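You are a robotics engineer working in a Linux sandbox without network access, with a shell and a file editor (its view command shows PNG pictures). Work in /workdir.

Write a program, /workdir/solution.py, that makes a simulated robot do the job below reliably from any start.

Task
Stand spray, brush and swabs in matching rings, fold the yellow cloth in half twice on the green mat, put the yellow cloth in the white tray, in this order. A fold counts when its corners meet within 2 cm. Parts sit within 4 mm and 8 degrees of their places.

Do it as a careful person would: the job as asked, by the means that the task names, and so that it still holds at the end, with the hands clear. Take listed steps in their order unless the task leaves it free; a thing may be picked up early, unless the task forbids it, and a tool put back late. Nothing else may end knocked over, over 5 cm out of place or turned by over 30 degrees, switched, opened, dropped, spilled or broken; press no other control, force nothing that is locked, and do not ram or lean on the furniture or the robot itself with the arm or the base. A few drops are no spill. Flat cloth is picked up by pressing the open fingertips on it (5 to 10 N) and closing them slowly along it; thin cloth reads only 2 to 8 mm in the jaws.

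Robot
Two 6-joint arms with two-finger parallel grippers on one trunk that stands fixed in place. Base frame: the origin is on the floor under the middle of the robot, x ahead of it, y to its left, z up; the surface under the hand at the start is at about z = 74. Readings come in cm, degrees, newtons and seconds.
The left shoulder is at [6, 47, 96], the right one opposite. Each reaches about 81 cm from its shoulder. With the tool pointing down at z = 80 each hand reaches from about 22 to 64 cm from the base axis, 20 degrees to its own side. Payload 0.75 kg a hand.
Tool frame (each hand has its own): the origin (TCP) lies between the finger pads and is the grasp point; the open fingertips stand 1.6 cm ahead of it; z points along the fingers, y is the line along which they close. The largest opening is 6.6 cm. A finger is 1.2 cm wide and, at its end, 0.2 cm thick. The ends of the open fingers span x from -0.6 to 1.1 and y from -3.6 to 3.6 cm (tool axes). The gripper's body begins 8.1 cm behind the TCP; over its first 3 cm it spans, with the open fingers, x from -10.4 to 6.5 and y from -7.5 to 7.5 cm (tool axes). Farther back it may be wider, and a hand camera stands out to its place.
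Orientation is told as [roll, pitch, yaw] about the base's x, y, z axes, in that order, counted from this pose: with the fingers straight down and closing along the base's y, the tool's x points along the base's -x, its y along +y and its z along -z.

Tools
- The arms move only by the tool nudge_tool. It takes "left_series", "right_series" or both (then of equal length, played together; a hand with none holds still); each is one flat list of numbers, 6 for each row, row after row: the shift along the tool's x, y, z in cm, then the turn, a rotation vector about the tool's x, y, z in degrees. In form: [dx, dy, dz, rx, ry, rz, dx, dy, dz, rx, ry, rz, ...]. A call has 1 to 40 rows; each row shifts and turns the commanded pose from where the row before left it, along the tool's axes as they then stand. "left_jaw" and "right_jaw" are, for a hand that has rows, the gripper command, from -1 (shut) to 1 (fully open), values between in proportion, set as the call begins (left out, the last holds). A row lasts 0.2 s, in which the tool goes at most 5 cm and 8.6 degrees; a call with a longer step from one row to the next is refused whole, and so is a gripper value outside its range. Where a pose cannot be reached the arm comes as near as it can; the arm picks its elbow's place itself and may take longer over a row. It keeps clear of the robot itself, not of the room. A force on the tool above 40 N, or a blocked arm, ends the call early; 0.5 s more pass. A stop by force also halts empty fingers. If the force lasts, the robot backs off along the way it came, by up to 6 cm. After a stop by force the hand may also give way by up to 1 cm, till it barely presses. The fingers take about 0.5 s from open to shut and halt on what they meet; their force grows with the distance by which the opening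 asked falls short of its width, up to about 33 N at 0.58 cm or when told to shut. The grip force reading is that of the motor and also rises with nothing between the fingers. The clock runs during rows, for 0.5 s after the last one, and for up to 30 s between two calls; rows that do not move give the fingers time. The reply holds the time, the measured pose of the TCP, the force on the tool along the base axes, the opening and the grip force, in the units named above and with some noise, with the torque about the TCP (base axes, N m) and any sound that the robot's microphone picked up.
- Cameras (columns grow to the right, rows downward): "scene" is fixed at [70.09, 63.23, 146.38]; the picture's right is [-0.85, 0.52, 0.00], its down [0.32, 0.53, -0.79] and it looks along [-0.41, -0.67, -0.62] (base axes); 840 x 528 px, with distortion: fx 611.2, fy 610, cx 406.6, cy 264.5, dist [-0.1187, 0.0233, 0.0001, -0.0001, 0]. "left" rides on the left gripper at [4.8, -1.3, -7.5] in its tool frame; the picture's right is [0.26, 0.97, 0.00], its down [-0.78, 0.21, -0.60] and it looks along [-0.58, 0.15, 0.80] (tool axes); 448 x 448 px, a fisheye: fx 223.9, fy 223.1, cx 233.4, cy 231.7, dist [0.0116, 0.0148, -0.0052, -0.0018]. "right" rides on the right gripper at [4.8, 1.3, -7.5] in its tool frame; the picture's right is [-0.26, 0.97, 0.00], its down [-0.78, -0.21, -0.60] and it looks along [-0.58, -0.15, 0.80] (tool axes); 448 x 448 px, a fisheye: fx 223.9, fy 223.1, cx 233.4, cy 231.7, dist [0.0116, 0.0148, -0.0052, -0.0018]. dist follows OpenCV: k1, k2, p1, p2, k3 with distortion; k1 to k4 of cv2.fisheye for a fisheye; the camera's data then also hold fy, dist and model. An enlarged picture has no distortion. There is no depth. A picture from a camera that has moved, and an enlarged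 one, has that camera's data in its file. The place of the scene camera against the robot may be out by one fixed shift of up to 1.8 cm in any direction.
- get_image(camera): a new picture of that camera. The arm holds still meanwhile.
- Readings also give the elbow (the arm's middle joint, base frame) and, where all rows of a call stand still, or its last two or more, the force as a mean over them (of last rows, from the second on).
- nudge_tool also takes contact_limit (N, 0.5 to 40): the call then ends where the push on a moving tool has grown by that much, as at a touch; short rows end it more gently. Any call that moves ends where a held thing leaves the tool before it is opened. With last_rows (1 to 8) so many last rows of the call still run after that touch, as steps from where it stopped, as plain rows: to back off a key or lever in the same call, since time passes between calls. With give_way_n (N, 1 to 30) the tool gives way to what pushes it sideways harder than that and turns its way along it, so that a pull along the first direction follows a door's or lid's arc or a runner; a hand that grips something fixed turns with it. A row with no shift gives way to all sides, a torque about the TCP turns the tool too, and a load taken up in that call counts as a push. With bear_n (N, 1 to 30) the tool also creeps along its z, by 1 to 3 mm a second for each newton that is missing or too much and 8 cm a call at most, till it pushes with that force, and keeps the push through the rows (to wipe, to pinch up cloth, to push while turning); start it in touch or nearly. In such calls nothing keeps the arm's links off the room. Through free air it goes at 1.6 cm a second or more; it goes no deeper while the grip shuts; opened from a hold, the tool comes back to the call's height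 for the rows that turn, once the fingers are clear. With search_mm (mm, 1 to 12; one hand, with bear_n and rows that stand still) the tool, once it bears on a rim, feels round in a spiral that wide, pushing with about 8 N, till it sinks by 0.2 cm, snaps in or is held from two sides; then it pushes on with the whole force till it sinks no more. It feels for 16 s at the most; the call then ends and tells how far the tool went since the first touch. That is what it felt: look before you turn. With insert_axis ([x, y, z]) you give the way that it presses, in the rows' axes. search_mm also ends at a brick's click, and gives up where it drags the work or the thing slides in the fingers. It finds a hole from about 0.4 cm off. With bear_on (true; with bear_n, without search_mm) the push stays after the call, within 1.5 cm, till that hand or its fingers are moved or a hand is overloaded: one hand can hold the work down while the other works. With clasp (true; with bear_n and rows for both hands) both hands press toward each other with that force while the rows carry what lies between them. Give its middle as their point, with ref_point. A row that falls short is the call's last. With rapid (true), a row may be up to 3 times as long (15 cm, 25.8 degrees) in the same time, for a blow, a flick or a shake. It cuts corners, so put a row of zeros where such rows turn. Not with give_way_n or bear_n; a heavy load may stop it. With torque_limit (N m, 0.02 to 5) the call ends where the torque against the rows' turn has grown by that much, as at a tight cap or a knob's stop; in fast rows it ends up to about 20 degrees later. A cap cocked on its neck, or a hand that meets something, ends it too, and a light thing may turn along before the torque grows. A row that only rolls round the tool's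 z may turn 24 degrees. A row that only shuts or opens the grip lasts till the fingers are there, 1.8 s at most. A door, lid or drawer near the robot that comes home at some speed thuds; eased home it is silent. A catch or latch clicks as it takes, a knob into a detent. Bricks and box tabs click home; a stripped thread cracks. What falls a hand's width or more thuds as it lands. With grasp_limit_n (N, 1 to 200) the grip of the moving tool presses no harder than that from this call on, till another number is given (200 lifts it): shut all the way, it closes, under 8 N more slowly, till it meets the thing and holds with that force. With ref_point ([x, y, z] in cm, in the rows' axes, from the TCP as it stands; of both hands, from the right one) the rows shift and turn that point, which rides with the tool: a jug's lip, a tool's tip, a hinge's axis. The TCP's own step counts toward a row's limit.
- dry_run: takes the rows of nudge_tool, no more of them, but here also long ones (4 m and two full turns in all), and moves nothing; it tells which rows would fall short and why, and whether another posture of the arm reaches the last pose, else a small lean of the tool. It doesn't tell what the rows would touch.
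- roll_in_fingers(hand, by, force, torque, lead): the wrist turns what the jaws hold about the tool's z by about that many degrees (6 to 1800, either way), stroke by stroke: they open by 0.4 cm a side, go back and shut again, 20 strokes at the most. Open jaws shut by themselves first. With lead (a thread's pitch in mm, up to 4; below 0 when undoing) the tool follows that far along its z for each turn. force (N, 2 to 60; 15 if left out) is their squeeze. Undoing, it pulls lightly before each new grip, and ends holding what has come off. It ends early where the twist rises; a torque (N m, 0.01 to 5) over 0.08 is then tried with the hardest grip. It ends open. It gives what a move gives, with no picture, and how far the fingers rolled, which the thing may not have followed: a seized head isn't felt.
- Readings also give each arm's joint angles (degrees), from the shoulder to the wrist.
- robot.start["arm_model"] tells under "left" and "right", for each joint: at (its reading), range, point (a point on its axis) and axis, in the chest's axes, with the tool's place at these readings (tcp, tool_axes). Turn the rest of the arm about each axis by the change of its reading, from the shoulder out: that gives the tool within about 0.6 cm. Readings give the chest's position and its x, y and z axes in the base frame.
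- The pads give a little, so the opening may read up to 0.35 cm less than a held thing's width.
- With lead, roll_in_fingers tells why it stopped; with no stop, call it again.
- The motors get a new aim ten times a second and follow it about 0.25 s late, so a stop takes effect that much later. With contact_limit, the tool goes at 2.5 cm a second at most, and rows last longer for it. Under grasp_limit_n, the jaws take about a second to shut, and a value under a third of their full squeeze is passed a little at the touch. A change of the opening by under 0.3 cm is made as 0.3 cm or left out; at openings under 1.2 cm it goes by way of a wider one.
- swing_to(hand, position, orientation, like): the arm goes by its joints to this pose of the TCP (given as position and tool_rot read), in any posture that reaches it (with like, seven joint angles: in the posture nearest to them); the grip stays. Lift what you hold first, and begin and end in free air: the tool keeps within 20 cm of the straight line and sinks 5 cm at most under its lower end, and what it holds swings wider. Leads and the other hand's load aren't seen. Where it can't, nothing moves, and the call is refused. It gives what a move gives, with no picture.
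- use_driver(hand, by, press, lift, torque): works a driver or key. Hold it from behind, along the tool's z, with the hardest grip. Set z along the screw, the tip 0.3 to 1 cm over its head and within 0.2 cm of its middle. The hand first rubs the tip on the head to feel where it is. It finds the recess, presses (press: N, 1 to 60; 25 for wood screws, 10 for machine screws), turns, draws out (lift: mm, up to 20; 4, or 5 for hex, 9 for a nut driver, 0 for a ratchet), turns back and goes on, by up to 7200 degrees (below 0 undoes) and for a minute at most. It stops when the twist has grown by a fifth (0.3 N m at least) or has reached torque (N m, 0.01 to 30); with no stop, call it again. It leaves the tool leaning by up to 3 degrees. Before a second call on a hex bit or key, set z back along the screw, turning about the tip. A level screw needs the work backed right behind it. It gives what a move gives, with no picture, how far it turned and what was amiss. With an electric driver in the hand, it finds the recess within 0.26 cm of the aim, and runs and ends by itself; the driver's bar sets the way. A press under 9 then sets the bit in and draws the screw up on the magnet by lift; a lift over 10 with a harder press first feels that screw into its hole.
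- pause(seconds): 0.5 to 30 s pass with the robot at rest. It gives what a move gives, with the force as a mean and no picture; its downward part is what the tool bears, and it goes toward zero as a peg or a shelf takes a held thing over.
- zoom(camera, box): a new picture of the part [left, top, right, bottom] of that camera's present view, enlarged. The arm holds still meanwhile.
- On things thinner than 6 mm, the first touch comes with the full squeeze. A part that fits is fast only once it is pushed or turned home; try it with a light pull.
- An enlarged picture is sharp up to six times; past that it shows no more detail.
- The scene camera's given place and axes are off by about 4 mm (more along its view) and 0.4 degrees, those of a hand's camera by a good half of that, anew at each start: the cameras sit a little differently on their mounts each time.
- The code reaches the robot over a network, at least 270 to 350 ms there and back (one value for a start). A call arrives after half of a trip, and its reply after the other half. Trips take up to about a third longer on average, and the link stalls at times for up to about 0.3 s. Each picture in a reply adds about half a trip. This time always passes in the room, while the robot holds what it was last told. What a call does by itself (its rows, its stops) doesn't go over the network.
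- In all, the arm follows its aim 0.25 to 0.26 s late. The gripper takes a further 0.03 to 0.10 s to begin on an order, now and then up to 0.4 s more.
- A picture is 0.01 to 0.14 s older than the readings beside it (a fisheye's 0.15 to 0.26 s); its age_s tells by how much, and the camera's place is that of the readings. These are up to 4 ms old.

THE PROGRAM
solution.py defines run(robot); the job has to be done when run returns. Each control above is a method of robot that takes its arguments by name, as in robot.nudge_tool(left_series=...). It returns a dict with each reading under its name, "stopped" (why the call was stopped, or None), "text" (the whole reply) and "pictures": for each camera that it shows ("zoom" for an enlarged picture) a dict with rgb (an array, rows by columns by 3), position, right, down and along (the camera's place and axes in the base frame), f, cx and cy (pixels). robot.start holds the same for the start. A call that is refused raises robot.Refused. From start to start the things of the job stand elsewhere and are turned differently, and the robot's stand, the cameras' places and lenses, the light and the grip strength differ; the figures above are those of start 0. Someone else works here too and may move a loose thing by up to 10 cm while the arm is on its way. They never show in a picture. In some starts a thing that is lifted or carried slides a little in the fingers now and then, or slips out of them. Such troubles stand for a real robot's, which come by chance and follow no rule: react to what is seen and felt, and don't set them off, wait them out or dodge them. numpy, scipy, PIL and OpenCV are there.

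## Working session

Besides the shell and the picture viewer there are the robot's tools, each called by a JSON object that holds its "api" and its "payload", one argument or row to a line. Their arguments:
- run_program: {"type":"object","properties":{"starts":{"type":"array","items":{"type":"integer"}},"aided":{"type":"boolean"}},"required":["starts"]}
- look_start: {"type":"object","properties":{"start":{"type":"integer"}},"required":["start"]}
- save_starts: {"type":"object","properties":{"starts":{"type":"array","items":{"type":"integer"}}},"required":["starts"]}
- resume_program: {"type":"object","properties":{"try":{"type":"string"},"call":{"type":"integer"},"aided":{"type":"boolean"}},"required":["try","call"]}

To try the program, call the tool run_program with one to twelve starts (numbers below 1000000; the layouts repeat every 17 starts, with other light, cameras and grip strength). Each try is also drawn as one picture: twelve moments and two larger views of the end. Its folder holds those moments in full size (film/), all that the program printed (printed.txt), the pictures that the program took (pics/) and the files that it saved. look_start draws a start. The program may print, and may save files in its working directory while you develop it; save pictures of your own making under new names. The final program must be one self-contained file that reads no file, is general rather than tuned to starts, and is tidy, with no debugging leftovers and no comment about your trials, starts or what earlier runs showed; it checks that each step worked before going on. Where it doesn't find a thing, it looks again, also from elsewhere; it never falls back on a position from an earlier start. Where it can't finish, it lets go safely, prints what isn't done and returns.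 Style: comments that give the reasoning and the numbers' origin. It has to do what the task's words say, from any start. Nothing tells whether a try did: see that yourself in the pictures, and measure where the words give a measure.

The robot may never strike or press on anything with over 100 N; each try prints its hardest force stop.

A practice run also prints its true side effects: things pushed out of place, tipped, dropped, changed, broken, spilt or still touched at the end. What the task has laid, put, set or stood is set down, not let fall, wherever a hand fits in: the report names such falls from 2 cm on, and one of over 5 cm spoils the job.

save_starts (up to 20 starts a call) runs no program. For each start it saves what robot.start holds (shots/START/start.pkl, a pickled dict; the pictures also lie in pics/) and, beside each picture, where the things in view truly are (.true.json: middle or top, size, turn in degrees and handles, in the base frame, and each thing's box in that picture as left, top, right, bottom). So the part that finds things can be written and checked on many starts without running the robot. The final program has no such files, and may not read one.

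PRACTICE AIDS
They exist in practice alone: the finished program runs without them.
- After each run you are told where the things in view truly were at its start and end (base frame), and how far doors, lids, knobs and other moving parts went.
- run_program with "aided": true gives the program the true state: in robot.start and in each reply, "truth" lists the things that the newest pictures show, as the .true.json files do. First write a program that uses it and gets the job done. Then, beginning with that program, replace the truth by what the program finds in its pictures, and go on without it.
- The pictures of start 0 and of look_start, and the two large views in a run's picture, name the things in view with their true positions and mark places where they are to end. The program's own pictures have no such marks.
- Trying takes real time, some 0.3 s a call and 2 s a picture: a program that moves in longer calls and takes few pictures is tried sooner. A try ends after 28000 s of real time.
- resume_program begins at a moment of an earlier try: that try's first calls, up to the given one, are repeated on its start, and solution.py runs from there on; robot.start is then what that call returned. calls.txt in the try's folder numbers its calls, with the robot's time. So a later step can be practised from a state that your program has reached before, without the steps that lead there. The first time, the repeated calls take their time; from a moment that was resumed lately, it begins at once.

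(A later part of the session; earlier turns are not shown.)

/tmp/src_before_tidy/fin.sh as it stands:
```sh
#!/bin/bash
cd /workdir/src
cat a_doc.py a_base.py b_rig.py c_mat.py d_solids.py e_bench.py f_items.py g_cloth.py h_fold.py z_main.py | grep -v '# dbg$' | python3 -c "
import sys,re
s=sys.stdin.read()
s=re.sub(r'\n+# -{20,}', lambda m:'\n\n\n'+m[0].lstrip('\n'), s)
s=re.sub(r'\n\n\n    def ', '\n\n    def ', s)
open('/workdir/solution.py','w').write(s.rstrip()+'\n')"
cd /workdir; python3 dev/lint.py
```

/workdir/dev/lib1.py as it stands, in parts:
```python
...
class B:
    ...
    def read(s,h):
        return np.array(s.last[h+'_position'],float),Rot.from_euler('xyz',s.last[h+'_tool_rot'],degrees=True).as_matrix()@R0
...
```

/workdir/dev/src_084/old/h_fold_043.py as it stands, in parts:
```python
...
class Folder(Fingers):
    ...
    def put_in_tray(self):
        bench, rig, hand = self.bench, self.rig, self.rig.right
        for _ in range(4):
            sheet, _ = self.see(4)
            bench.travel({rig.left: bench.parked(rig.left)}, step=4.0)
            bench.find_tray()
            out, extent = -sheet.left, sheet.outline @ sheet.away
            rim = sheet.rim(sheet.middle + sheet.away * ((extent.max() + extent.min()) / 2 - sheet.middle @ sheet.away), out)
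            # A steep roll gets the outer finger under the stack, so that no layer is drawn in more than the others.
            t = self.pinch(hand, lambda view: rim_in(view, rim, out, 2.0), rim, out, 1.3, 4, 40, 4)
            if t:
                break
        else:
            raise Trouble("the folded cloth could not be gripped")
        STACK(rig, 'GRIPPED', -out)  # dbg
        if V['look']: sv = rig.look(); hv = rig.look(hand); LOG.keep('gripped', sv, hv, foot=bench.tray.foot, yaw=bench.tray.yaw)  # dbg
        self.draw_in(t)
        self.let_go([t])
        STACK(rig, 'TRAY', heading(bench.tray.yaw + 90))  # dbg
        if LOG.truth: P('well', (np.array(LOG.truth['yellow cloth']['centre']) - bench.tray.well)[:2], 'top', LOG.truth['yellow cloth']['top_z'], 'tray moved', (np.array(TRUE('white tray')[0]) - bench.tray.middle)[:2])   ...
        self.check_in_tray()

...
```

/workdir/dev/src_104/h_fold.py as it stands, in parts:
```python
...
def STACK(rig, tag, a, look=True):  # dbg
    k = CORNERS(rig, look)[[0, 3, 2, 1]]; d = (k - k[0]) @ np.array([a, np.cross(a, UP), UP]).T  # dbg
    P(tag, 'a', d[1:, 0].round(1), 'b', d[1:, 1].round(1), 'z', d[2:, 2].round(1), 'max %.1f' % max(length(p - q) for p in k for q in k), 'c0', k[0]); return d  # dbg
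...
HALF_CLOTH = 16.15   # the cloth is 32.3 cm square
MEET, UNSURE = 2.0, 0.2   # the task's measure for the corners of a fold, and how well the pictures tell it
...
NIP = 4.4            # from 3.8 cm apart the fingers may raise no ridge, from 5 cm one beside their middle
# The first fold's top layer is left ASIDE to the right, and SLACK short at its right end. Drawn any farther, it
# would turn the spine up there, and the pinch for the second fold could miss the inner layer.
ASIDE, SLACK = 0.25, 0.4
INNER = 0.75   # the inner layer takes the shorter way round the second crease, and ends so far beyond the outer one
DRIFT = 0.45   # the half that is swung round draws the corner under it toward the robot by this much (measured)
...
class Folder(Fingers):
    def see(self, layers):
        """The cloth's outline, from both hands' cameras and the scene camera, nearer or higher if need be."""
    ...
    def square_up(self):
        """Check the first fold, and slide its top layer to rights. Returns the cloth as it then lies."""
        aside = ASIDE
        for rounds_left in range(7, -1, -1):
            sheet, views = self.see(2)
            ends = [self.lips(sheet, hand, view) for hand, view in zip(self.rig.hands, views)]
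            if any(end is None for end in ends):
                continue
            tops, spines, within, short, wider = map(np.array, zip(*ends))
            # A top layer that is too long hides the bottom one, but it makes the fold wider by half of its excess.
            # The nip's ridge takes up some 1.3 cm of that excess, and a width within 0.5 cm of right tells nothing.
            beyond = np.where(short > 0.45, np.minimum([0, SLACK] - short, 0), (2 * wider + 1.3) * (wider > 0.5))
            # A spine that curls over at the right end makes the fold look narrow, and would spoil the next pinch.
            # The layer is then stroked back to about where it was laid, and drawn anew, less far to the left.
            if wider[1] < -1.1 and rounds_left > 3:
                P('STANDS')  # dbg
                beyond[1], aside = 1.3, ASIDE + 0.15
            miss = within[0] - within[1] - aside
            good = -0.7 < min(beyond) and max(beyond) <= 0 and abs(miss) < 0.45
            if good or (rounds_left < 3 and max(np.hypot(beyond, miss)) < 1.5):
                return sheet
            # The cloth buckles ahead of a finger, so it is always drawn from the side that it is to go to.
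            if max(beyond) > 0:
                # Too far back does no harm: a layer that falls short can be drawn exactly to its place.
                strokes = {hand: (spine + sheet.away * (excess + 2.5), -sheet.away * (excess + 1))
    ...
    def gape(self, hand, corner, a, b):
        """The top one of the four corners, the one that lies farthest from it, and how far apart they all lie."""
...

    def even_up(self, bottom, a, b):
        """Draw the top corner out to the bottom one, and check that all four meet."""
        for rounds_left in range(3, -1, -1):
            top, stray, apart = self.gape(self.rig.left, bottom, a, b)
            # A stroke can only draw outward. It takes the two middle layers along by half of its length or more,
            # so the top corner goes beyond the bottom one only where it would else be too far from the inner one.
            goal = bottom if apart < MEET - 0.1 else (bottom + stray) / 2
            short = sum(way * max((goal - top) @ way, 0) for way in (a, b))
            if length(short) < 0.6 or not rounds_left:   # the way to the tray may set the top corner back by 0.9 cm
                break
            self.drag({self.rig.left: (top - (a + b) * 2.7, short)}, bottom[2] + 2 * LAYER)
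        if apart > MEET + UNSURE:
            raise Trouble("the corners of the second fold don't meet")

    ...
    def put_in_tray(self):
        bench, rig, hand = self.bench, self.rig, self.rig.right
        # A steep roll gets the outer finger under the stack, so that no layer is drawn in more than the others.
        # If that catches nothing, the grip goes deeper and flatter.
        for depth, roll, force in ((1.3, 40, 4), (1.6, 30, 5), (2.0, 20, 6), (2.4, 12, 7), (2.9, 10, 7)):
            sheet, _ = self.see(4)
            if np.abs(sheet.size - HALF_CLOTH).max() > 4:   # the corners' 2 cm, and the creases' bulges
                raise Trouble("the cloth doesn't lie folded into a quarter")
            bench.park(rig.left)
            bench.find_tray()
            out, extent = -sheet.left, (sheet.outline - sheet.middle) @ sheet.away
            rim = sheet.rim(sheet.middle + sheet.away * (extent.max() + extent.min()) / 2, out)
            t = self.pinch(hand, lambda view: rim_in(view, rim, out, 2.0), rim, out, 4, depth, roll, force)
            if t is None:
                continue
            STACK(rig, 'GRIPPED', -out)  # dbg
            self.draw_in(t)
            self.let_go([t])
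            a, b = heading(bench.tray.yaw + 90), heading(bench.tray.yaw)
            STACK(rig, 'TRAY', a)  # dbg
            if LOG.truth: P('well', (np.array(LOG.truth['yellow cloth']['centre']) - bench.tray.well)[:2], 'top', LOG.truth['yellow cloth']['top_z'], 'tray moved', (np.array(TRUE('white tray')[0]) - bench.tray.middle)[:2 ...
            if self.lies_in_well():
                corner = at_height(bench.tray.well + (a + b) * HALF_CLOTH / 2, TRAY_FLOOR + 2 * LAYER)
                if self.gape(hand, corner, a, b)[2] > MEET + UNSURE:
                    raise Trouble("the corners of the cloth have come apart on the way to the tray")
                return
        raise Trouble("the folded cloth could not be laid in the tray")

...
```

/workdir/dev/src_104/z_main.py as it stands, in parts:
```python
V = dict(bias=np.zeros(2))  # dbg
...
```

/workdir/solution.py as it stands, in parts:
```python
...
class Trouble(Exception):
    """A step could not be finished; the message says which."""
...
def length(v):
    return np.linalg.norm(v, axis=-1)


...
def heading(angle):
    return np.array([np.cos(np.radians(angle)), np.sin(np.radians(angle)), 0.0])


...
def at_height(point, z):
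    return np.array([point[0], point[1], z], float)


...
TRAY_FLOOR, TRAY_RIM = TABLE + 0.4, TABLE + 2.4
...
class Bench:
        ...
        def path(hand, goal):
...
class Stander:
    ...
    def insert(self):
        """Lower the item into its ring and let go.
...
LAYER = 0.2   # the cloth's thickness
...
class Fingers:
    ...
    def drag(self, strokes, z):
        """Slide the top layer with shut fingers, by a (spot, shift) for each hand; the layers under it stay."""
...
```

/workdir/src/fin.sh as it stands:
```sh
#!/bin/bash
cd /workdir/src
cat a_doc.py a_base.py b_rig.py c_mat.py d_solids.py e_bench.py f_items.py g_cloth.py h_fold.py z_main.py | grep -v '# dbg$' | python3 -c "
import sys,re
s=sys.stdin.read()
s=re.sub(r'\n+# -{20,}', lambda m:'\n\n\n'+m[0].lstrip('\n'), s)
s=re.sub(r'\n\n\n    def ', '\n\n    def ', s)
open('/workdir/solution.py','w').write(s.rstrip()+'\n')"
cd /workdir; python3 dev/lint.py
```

View /tmp/z.png

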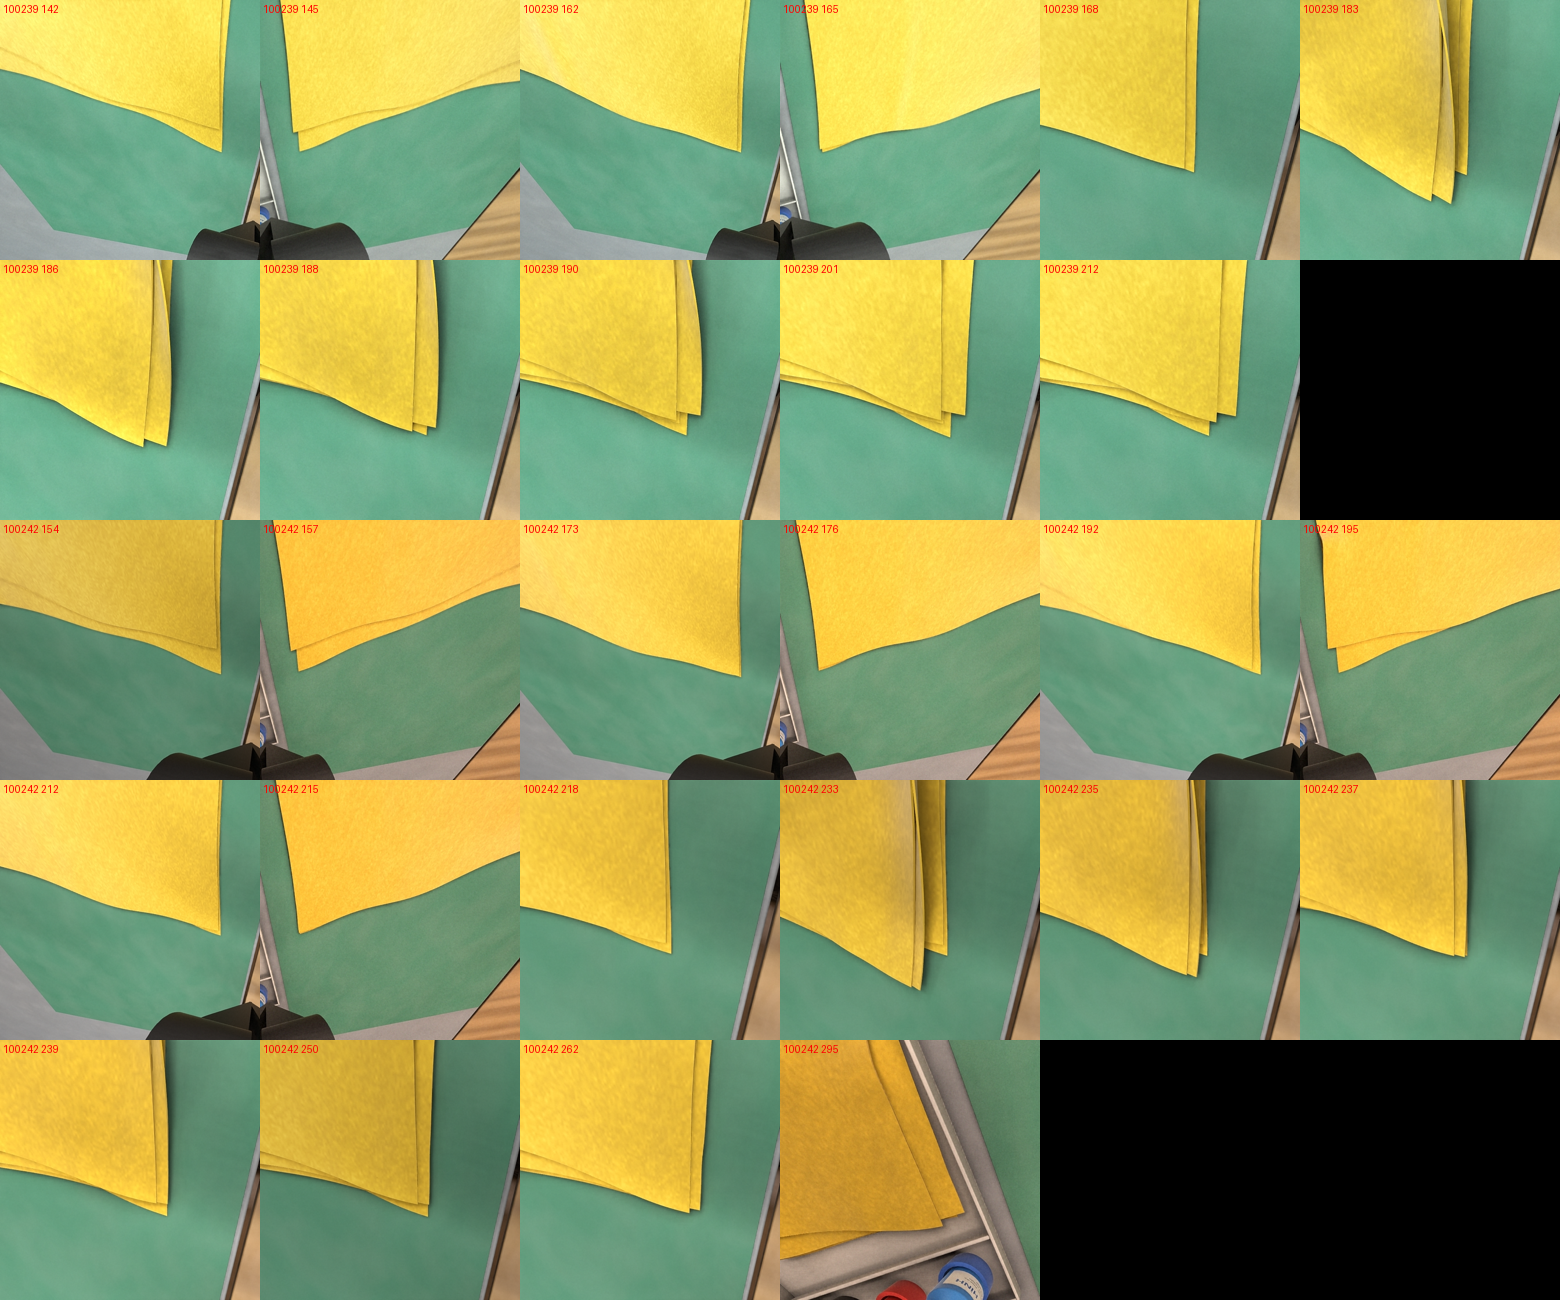

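```bash
cd /workdir/src; python3 - <<'E'
import sys; sys.path.insert(0,'../dev'); from ed import sub
sub('h_fold.py','''# The first fold's top layer is left ASIDE to the right, and SLACK short at its right end. Drawn any farther, it
# would turn the spine up there, and the pinch for the second fold could miss the inner layer.
ASIDE, SLACK = 0.25, 0.4
''','''# The first fold's top layer is drawn square, and left SLACK short at its right end. Where it is too taut, it turns
# the spine up there. It is then left ASIDE to the right, which the second fold's corners pay for by about as much.
ASIDE, SLACK = 0.4, 0.4
''')
sub('h_fold.py','''        aside = ASIDE
        for rounds_left in range(7, -1, -1):
            sheet, views = self.see(2)''','''        aside = 0.05
        for rounds_left in range(9, -1, -1):
            sheet, views = self.see(2)''')
sub('h_fold.py','aside = 0.05','aside = 0')
sub('h_fold.py','beyond[1], aside = 1.3, ASIDE + 0.15','beyond[1], aside = 1.3, ASIDE')
sub('h_fold.py','''            top, stray, apart = self.gape(self.rig.left, bottom, a, b)
            # A stroke can only draw outward. It takes the two middle layers along by half of its length or more,
            # so the top corner goes beyond the bottom one only where it would else be too far from the inner one.
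            goal = bottom if apart < MEET - 0.1 else (bottom + stray) / 2
            short = sum(way * max((goal - top) @ way, 0) for way in (a, b))
            if length(short) < 0.6 or not rounds_left:   # the way to the tray may set the top corner back by 0.9 cm
                break
            self.drag({self.rig.left: (top - (a + b) * 2.7, short)}, bottom[2] + 2 * LAYER)
''','''            top, _, apart = self.gape(self.rig.left, bottom, a, b)
            # The way to the tray may set the top corner back by 1 cm, so little of a shortfall may be left.
            least = 0.6 if apart < MEET - UNSURE else 0.3
            if not (rounds_left and self.draw_out(self.rig.left, top, bottom, least, a, b)):
                break
''')
sub('h_fold.py','''    def even_up(self, bottom, a, b):''','''    def draw_out(self, hand, top, goal, least, a, b):
        """Stroke the top corner toward a goal, if it lies at least so far short of it. Returns whether it did."""
        # A stroke can only draw outward. It takes the two middle layers along by half of its length or more.
        short = sum(way * max((goal - top) @ way, 0) for way in (a, b))
        if length(short) < least:
            return False
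        self.drag({hand: (top - (a + b) * 2.7, short)}, top[2] + 2 * LAYER)
        return True

    def even_up(self, bottom, a, b):''')
sub('h_fold.py','''                corner = at_height(bench.tray.well + (a + b) * HALF_CLOTH / 2, TRAY_FLOOR + 2 * LAYER)
                if self.gape(hand, corner, a, b)[2] > MEET + UNSURE:
                    raise Trouble("the corners of the cloth have come apart on the way to the tray")
                return
''','''                return self.even_up_in_tray()
''')
sub('h_fold.py','''            a, b = heading(bench.tray.yaw + 90), heading(bench.tray.yaw)
            STACK(rig, 'TRAY', a)  # dbg
''','''            STACK(rig, 'TRAY', heading(bench.tray.yaw + 90))  # dbg
''')
s=open('h_fold.py').read().rstrip('\n')+'''

    def even_up_in_tray(self):
        """Check the corners once more. The bottom one may be hidden, so the top one is drawn only halfway out."""
        hand, tray = self.rig.right, self.bench.tray
        a, b = heading(tray.yaw + 90), heading(tray.yaw)
        corner = at_height(tray.well + (a + b) * HALF_CLOTH / 2, TRAY_FLOOR + 2 * LAYER)
        for rounds_left in range(2, -1, -1):
            top, stray, apart = self.gape(hand, corner, a, b)
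            if V.get('force') and rounds_left == 2: self.draw_out(hand, top, top + a, 0.3, a, b); continue  # dbg
            if apart < MEET - 0.1 or not (rounds_left and self.draw_out(hand, top, (top + stray) / 2, 0.3, a, b)):
                break
        if apart > MEET + UNSURE:
            raise Trouble("the corners of the cloth have come apart on the way to the tray")
'''
open('h_fold.py','w').write(s)
E
./fin.sh; cd ..; awk 'length>120' solution.py | head; grep -n "dbg\|LOG\|P(\|V\[\|V\.get" solution.py | head; cp solution.py /tmp/solution_105.py; diff /tmp/solution_104.py solution.py; grep -n "def top_corner" -A3 solution.py >/dev/null
```

```text
2172 lines
undefined []
unused []
unused attrs set()
local unused drawn {'t'}
local unused landed {'t'}
1761,1763c1761,1763
< # The first fold's top layer is left ASIDE to the right, and SLACK short at its right end. Drawn any farther, it
< # would turn the spine up there, and the pinch for the second fold could miss the inner layer.
< ASIDE, SLACK = 0.25, 0.4
---
> # The first fold's top layer is drawn square, and left SLACK short at its right end. Where it is too taut, it turns
> # the spine up there. It is then left ASIDE to the right, which the second fold's corners pay for by about as much.
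> ASIDE, SLACK = 0.4, 0.4
1888,1889c1888,1889
<         aside = ASIDE
<         for rounds_left in range(7, -1, -1):
---
>         aside = 0
>         for rounds_left in range(9, -1, -1):
1901c1901
<                 beyond[1], aside = 1.3, ASIDE + 0.15
---
>                 beyond[1], aside = 1.3, ASIDE
2046a2047,2055
>     def draw_out(self, hand, top, goal, least, a, b):
>         """Stroke the top corner toward a goal, if it lies at least so far short of it. Returns whether it did."""
>         # A stroke can only draw outward. It takes the two middle layers along by half of its length or more.
>         short = sum(way * max((goal - top) @ way, 0) for way in (a, b))
>         if length(short) < least:
>             return False
>         self.drag({hand: (top - (a + b) * 2.7, short)}, top[2] + 2 * LAYER)
>         return True
> 
2050,2055c2059,2062
<             top, stray, apart = self.gape(self.rig.left, bottom, a, b)
<             # A stroke can only draw outward. It takes the two middle layers along by half of its length or more,
<             # so the top corner goes beyond the bottom one only where it would else be too far from the inner one.
<             goal = bottom if apart < MEET - 0.1 else (bottom + stray) / 2
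<             short = sum(way * max((goal - top) @ way, 0) for way in (a, b))
<             if length(short) < 0.6 or not rounds_left:   # the way to the tray may set the top corner back by 0.9 cm
---
>             top, _, apart = self.gape(self.rig.left, bottom, a, b)
>             # The way to the tray may set the top corner back by 1 cm, so little of a shortfall may be left.
>             least = 0.6 if apart < MEET - UNSURE else 0.3
>             if not (rounds_left and self.draw_out(self.rig.left, top, bottom, least, a, b)):
2057d2063
<             self.drag({self.rig.left: (top - (a + b) * 2.7, short)}, bottom[2] + 2 * LAYER)
2081d2086
<             a, b = heading(bench.tray.yaw + 90), heading(bench.tray.yaw)
2083,2086c2088
<                 corner = at_height(bench.tray.well + (a + b) * HALF_CLOTH / 2, TRAY_FLOOR + 2 * LAYER)
<                 if self.gape(hand, corner, a, b)[2] > MEET + UNSURE:
<                     raise Trouble("the corners of the cloth have come apart on the way to the tray")
<                 return
---
>                 return self.even_up_in_tray()
2130a2133,2144
> 
>     def even_up_in_tray(self):
>         """Check the corners once more. The bottom one may be hidden, so the top one is drawn only halfway out."""
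>         hand, tray = self.rig.right, self.bench.tray
>         a, b = heading(tray.yaw + 90), heading(tray.yaw)
>         corner = at_height(tray.well + (a + b) * HALF_CLOTH / 2, TRAY_FLOOR + 2 * LAYER)
>         for rounds_left in range(2, -1, -1):
>             top, stray, apart = self.gape(hand, corner, a, b)
>             if apart < MEET - 0.1 or not (rounds_left and self.draw_out(hand, top, (top + stray) / 2, 0.3, a, b)):
>                 break
>         if apart > MEET + UNSURE:
>             raise Trouble("the corners of the cloth have come apart on the way to the tray")
```

```bash
cd /workdir/src; python3 - <<'E'
import sys; sys.path.insert(0,'../dev'); from ed import sub
sub('h_fold.py','''            if wider[1] < -1.1 and rounds_left > 3:
''','''            if wider[1] < -1.1 and rounds_left > 3 and short[1] < 3.5:   # farther back, its corner wouldn't be found
''')
E
mkdir -p ../dev/src_105; cp *.py ../dev/src_105/; ./fin.sh; cd ..; awk 'length>120' solution.py | head; cp solution.py /tmp/solution_105.py
```

```text
2172 lines
undefined []
unused []
unused attrs set()
local unused drawn {'t'}
local unused landed {'t'}
```

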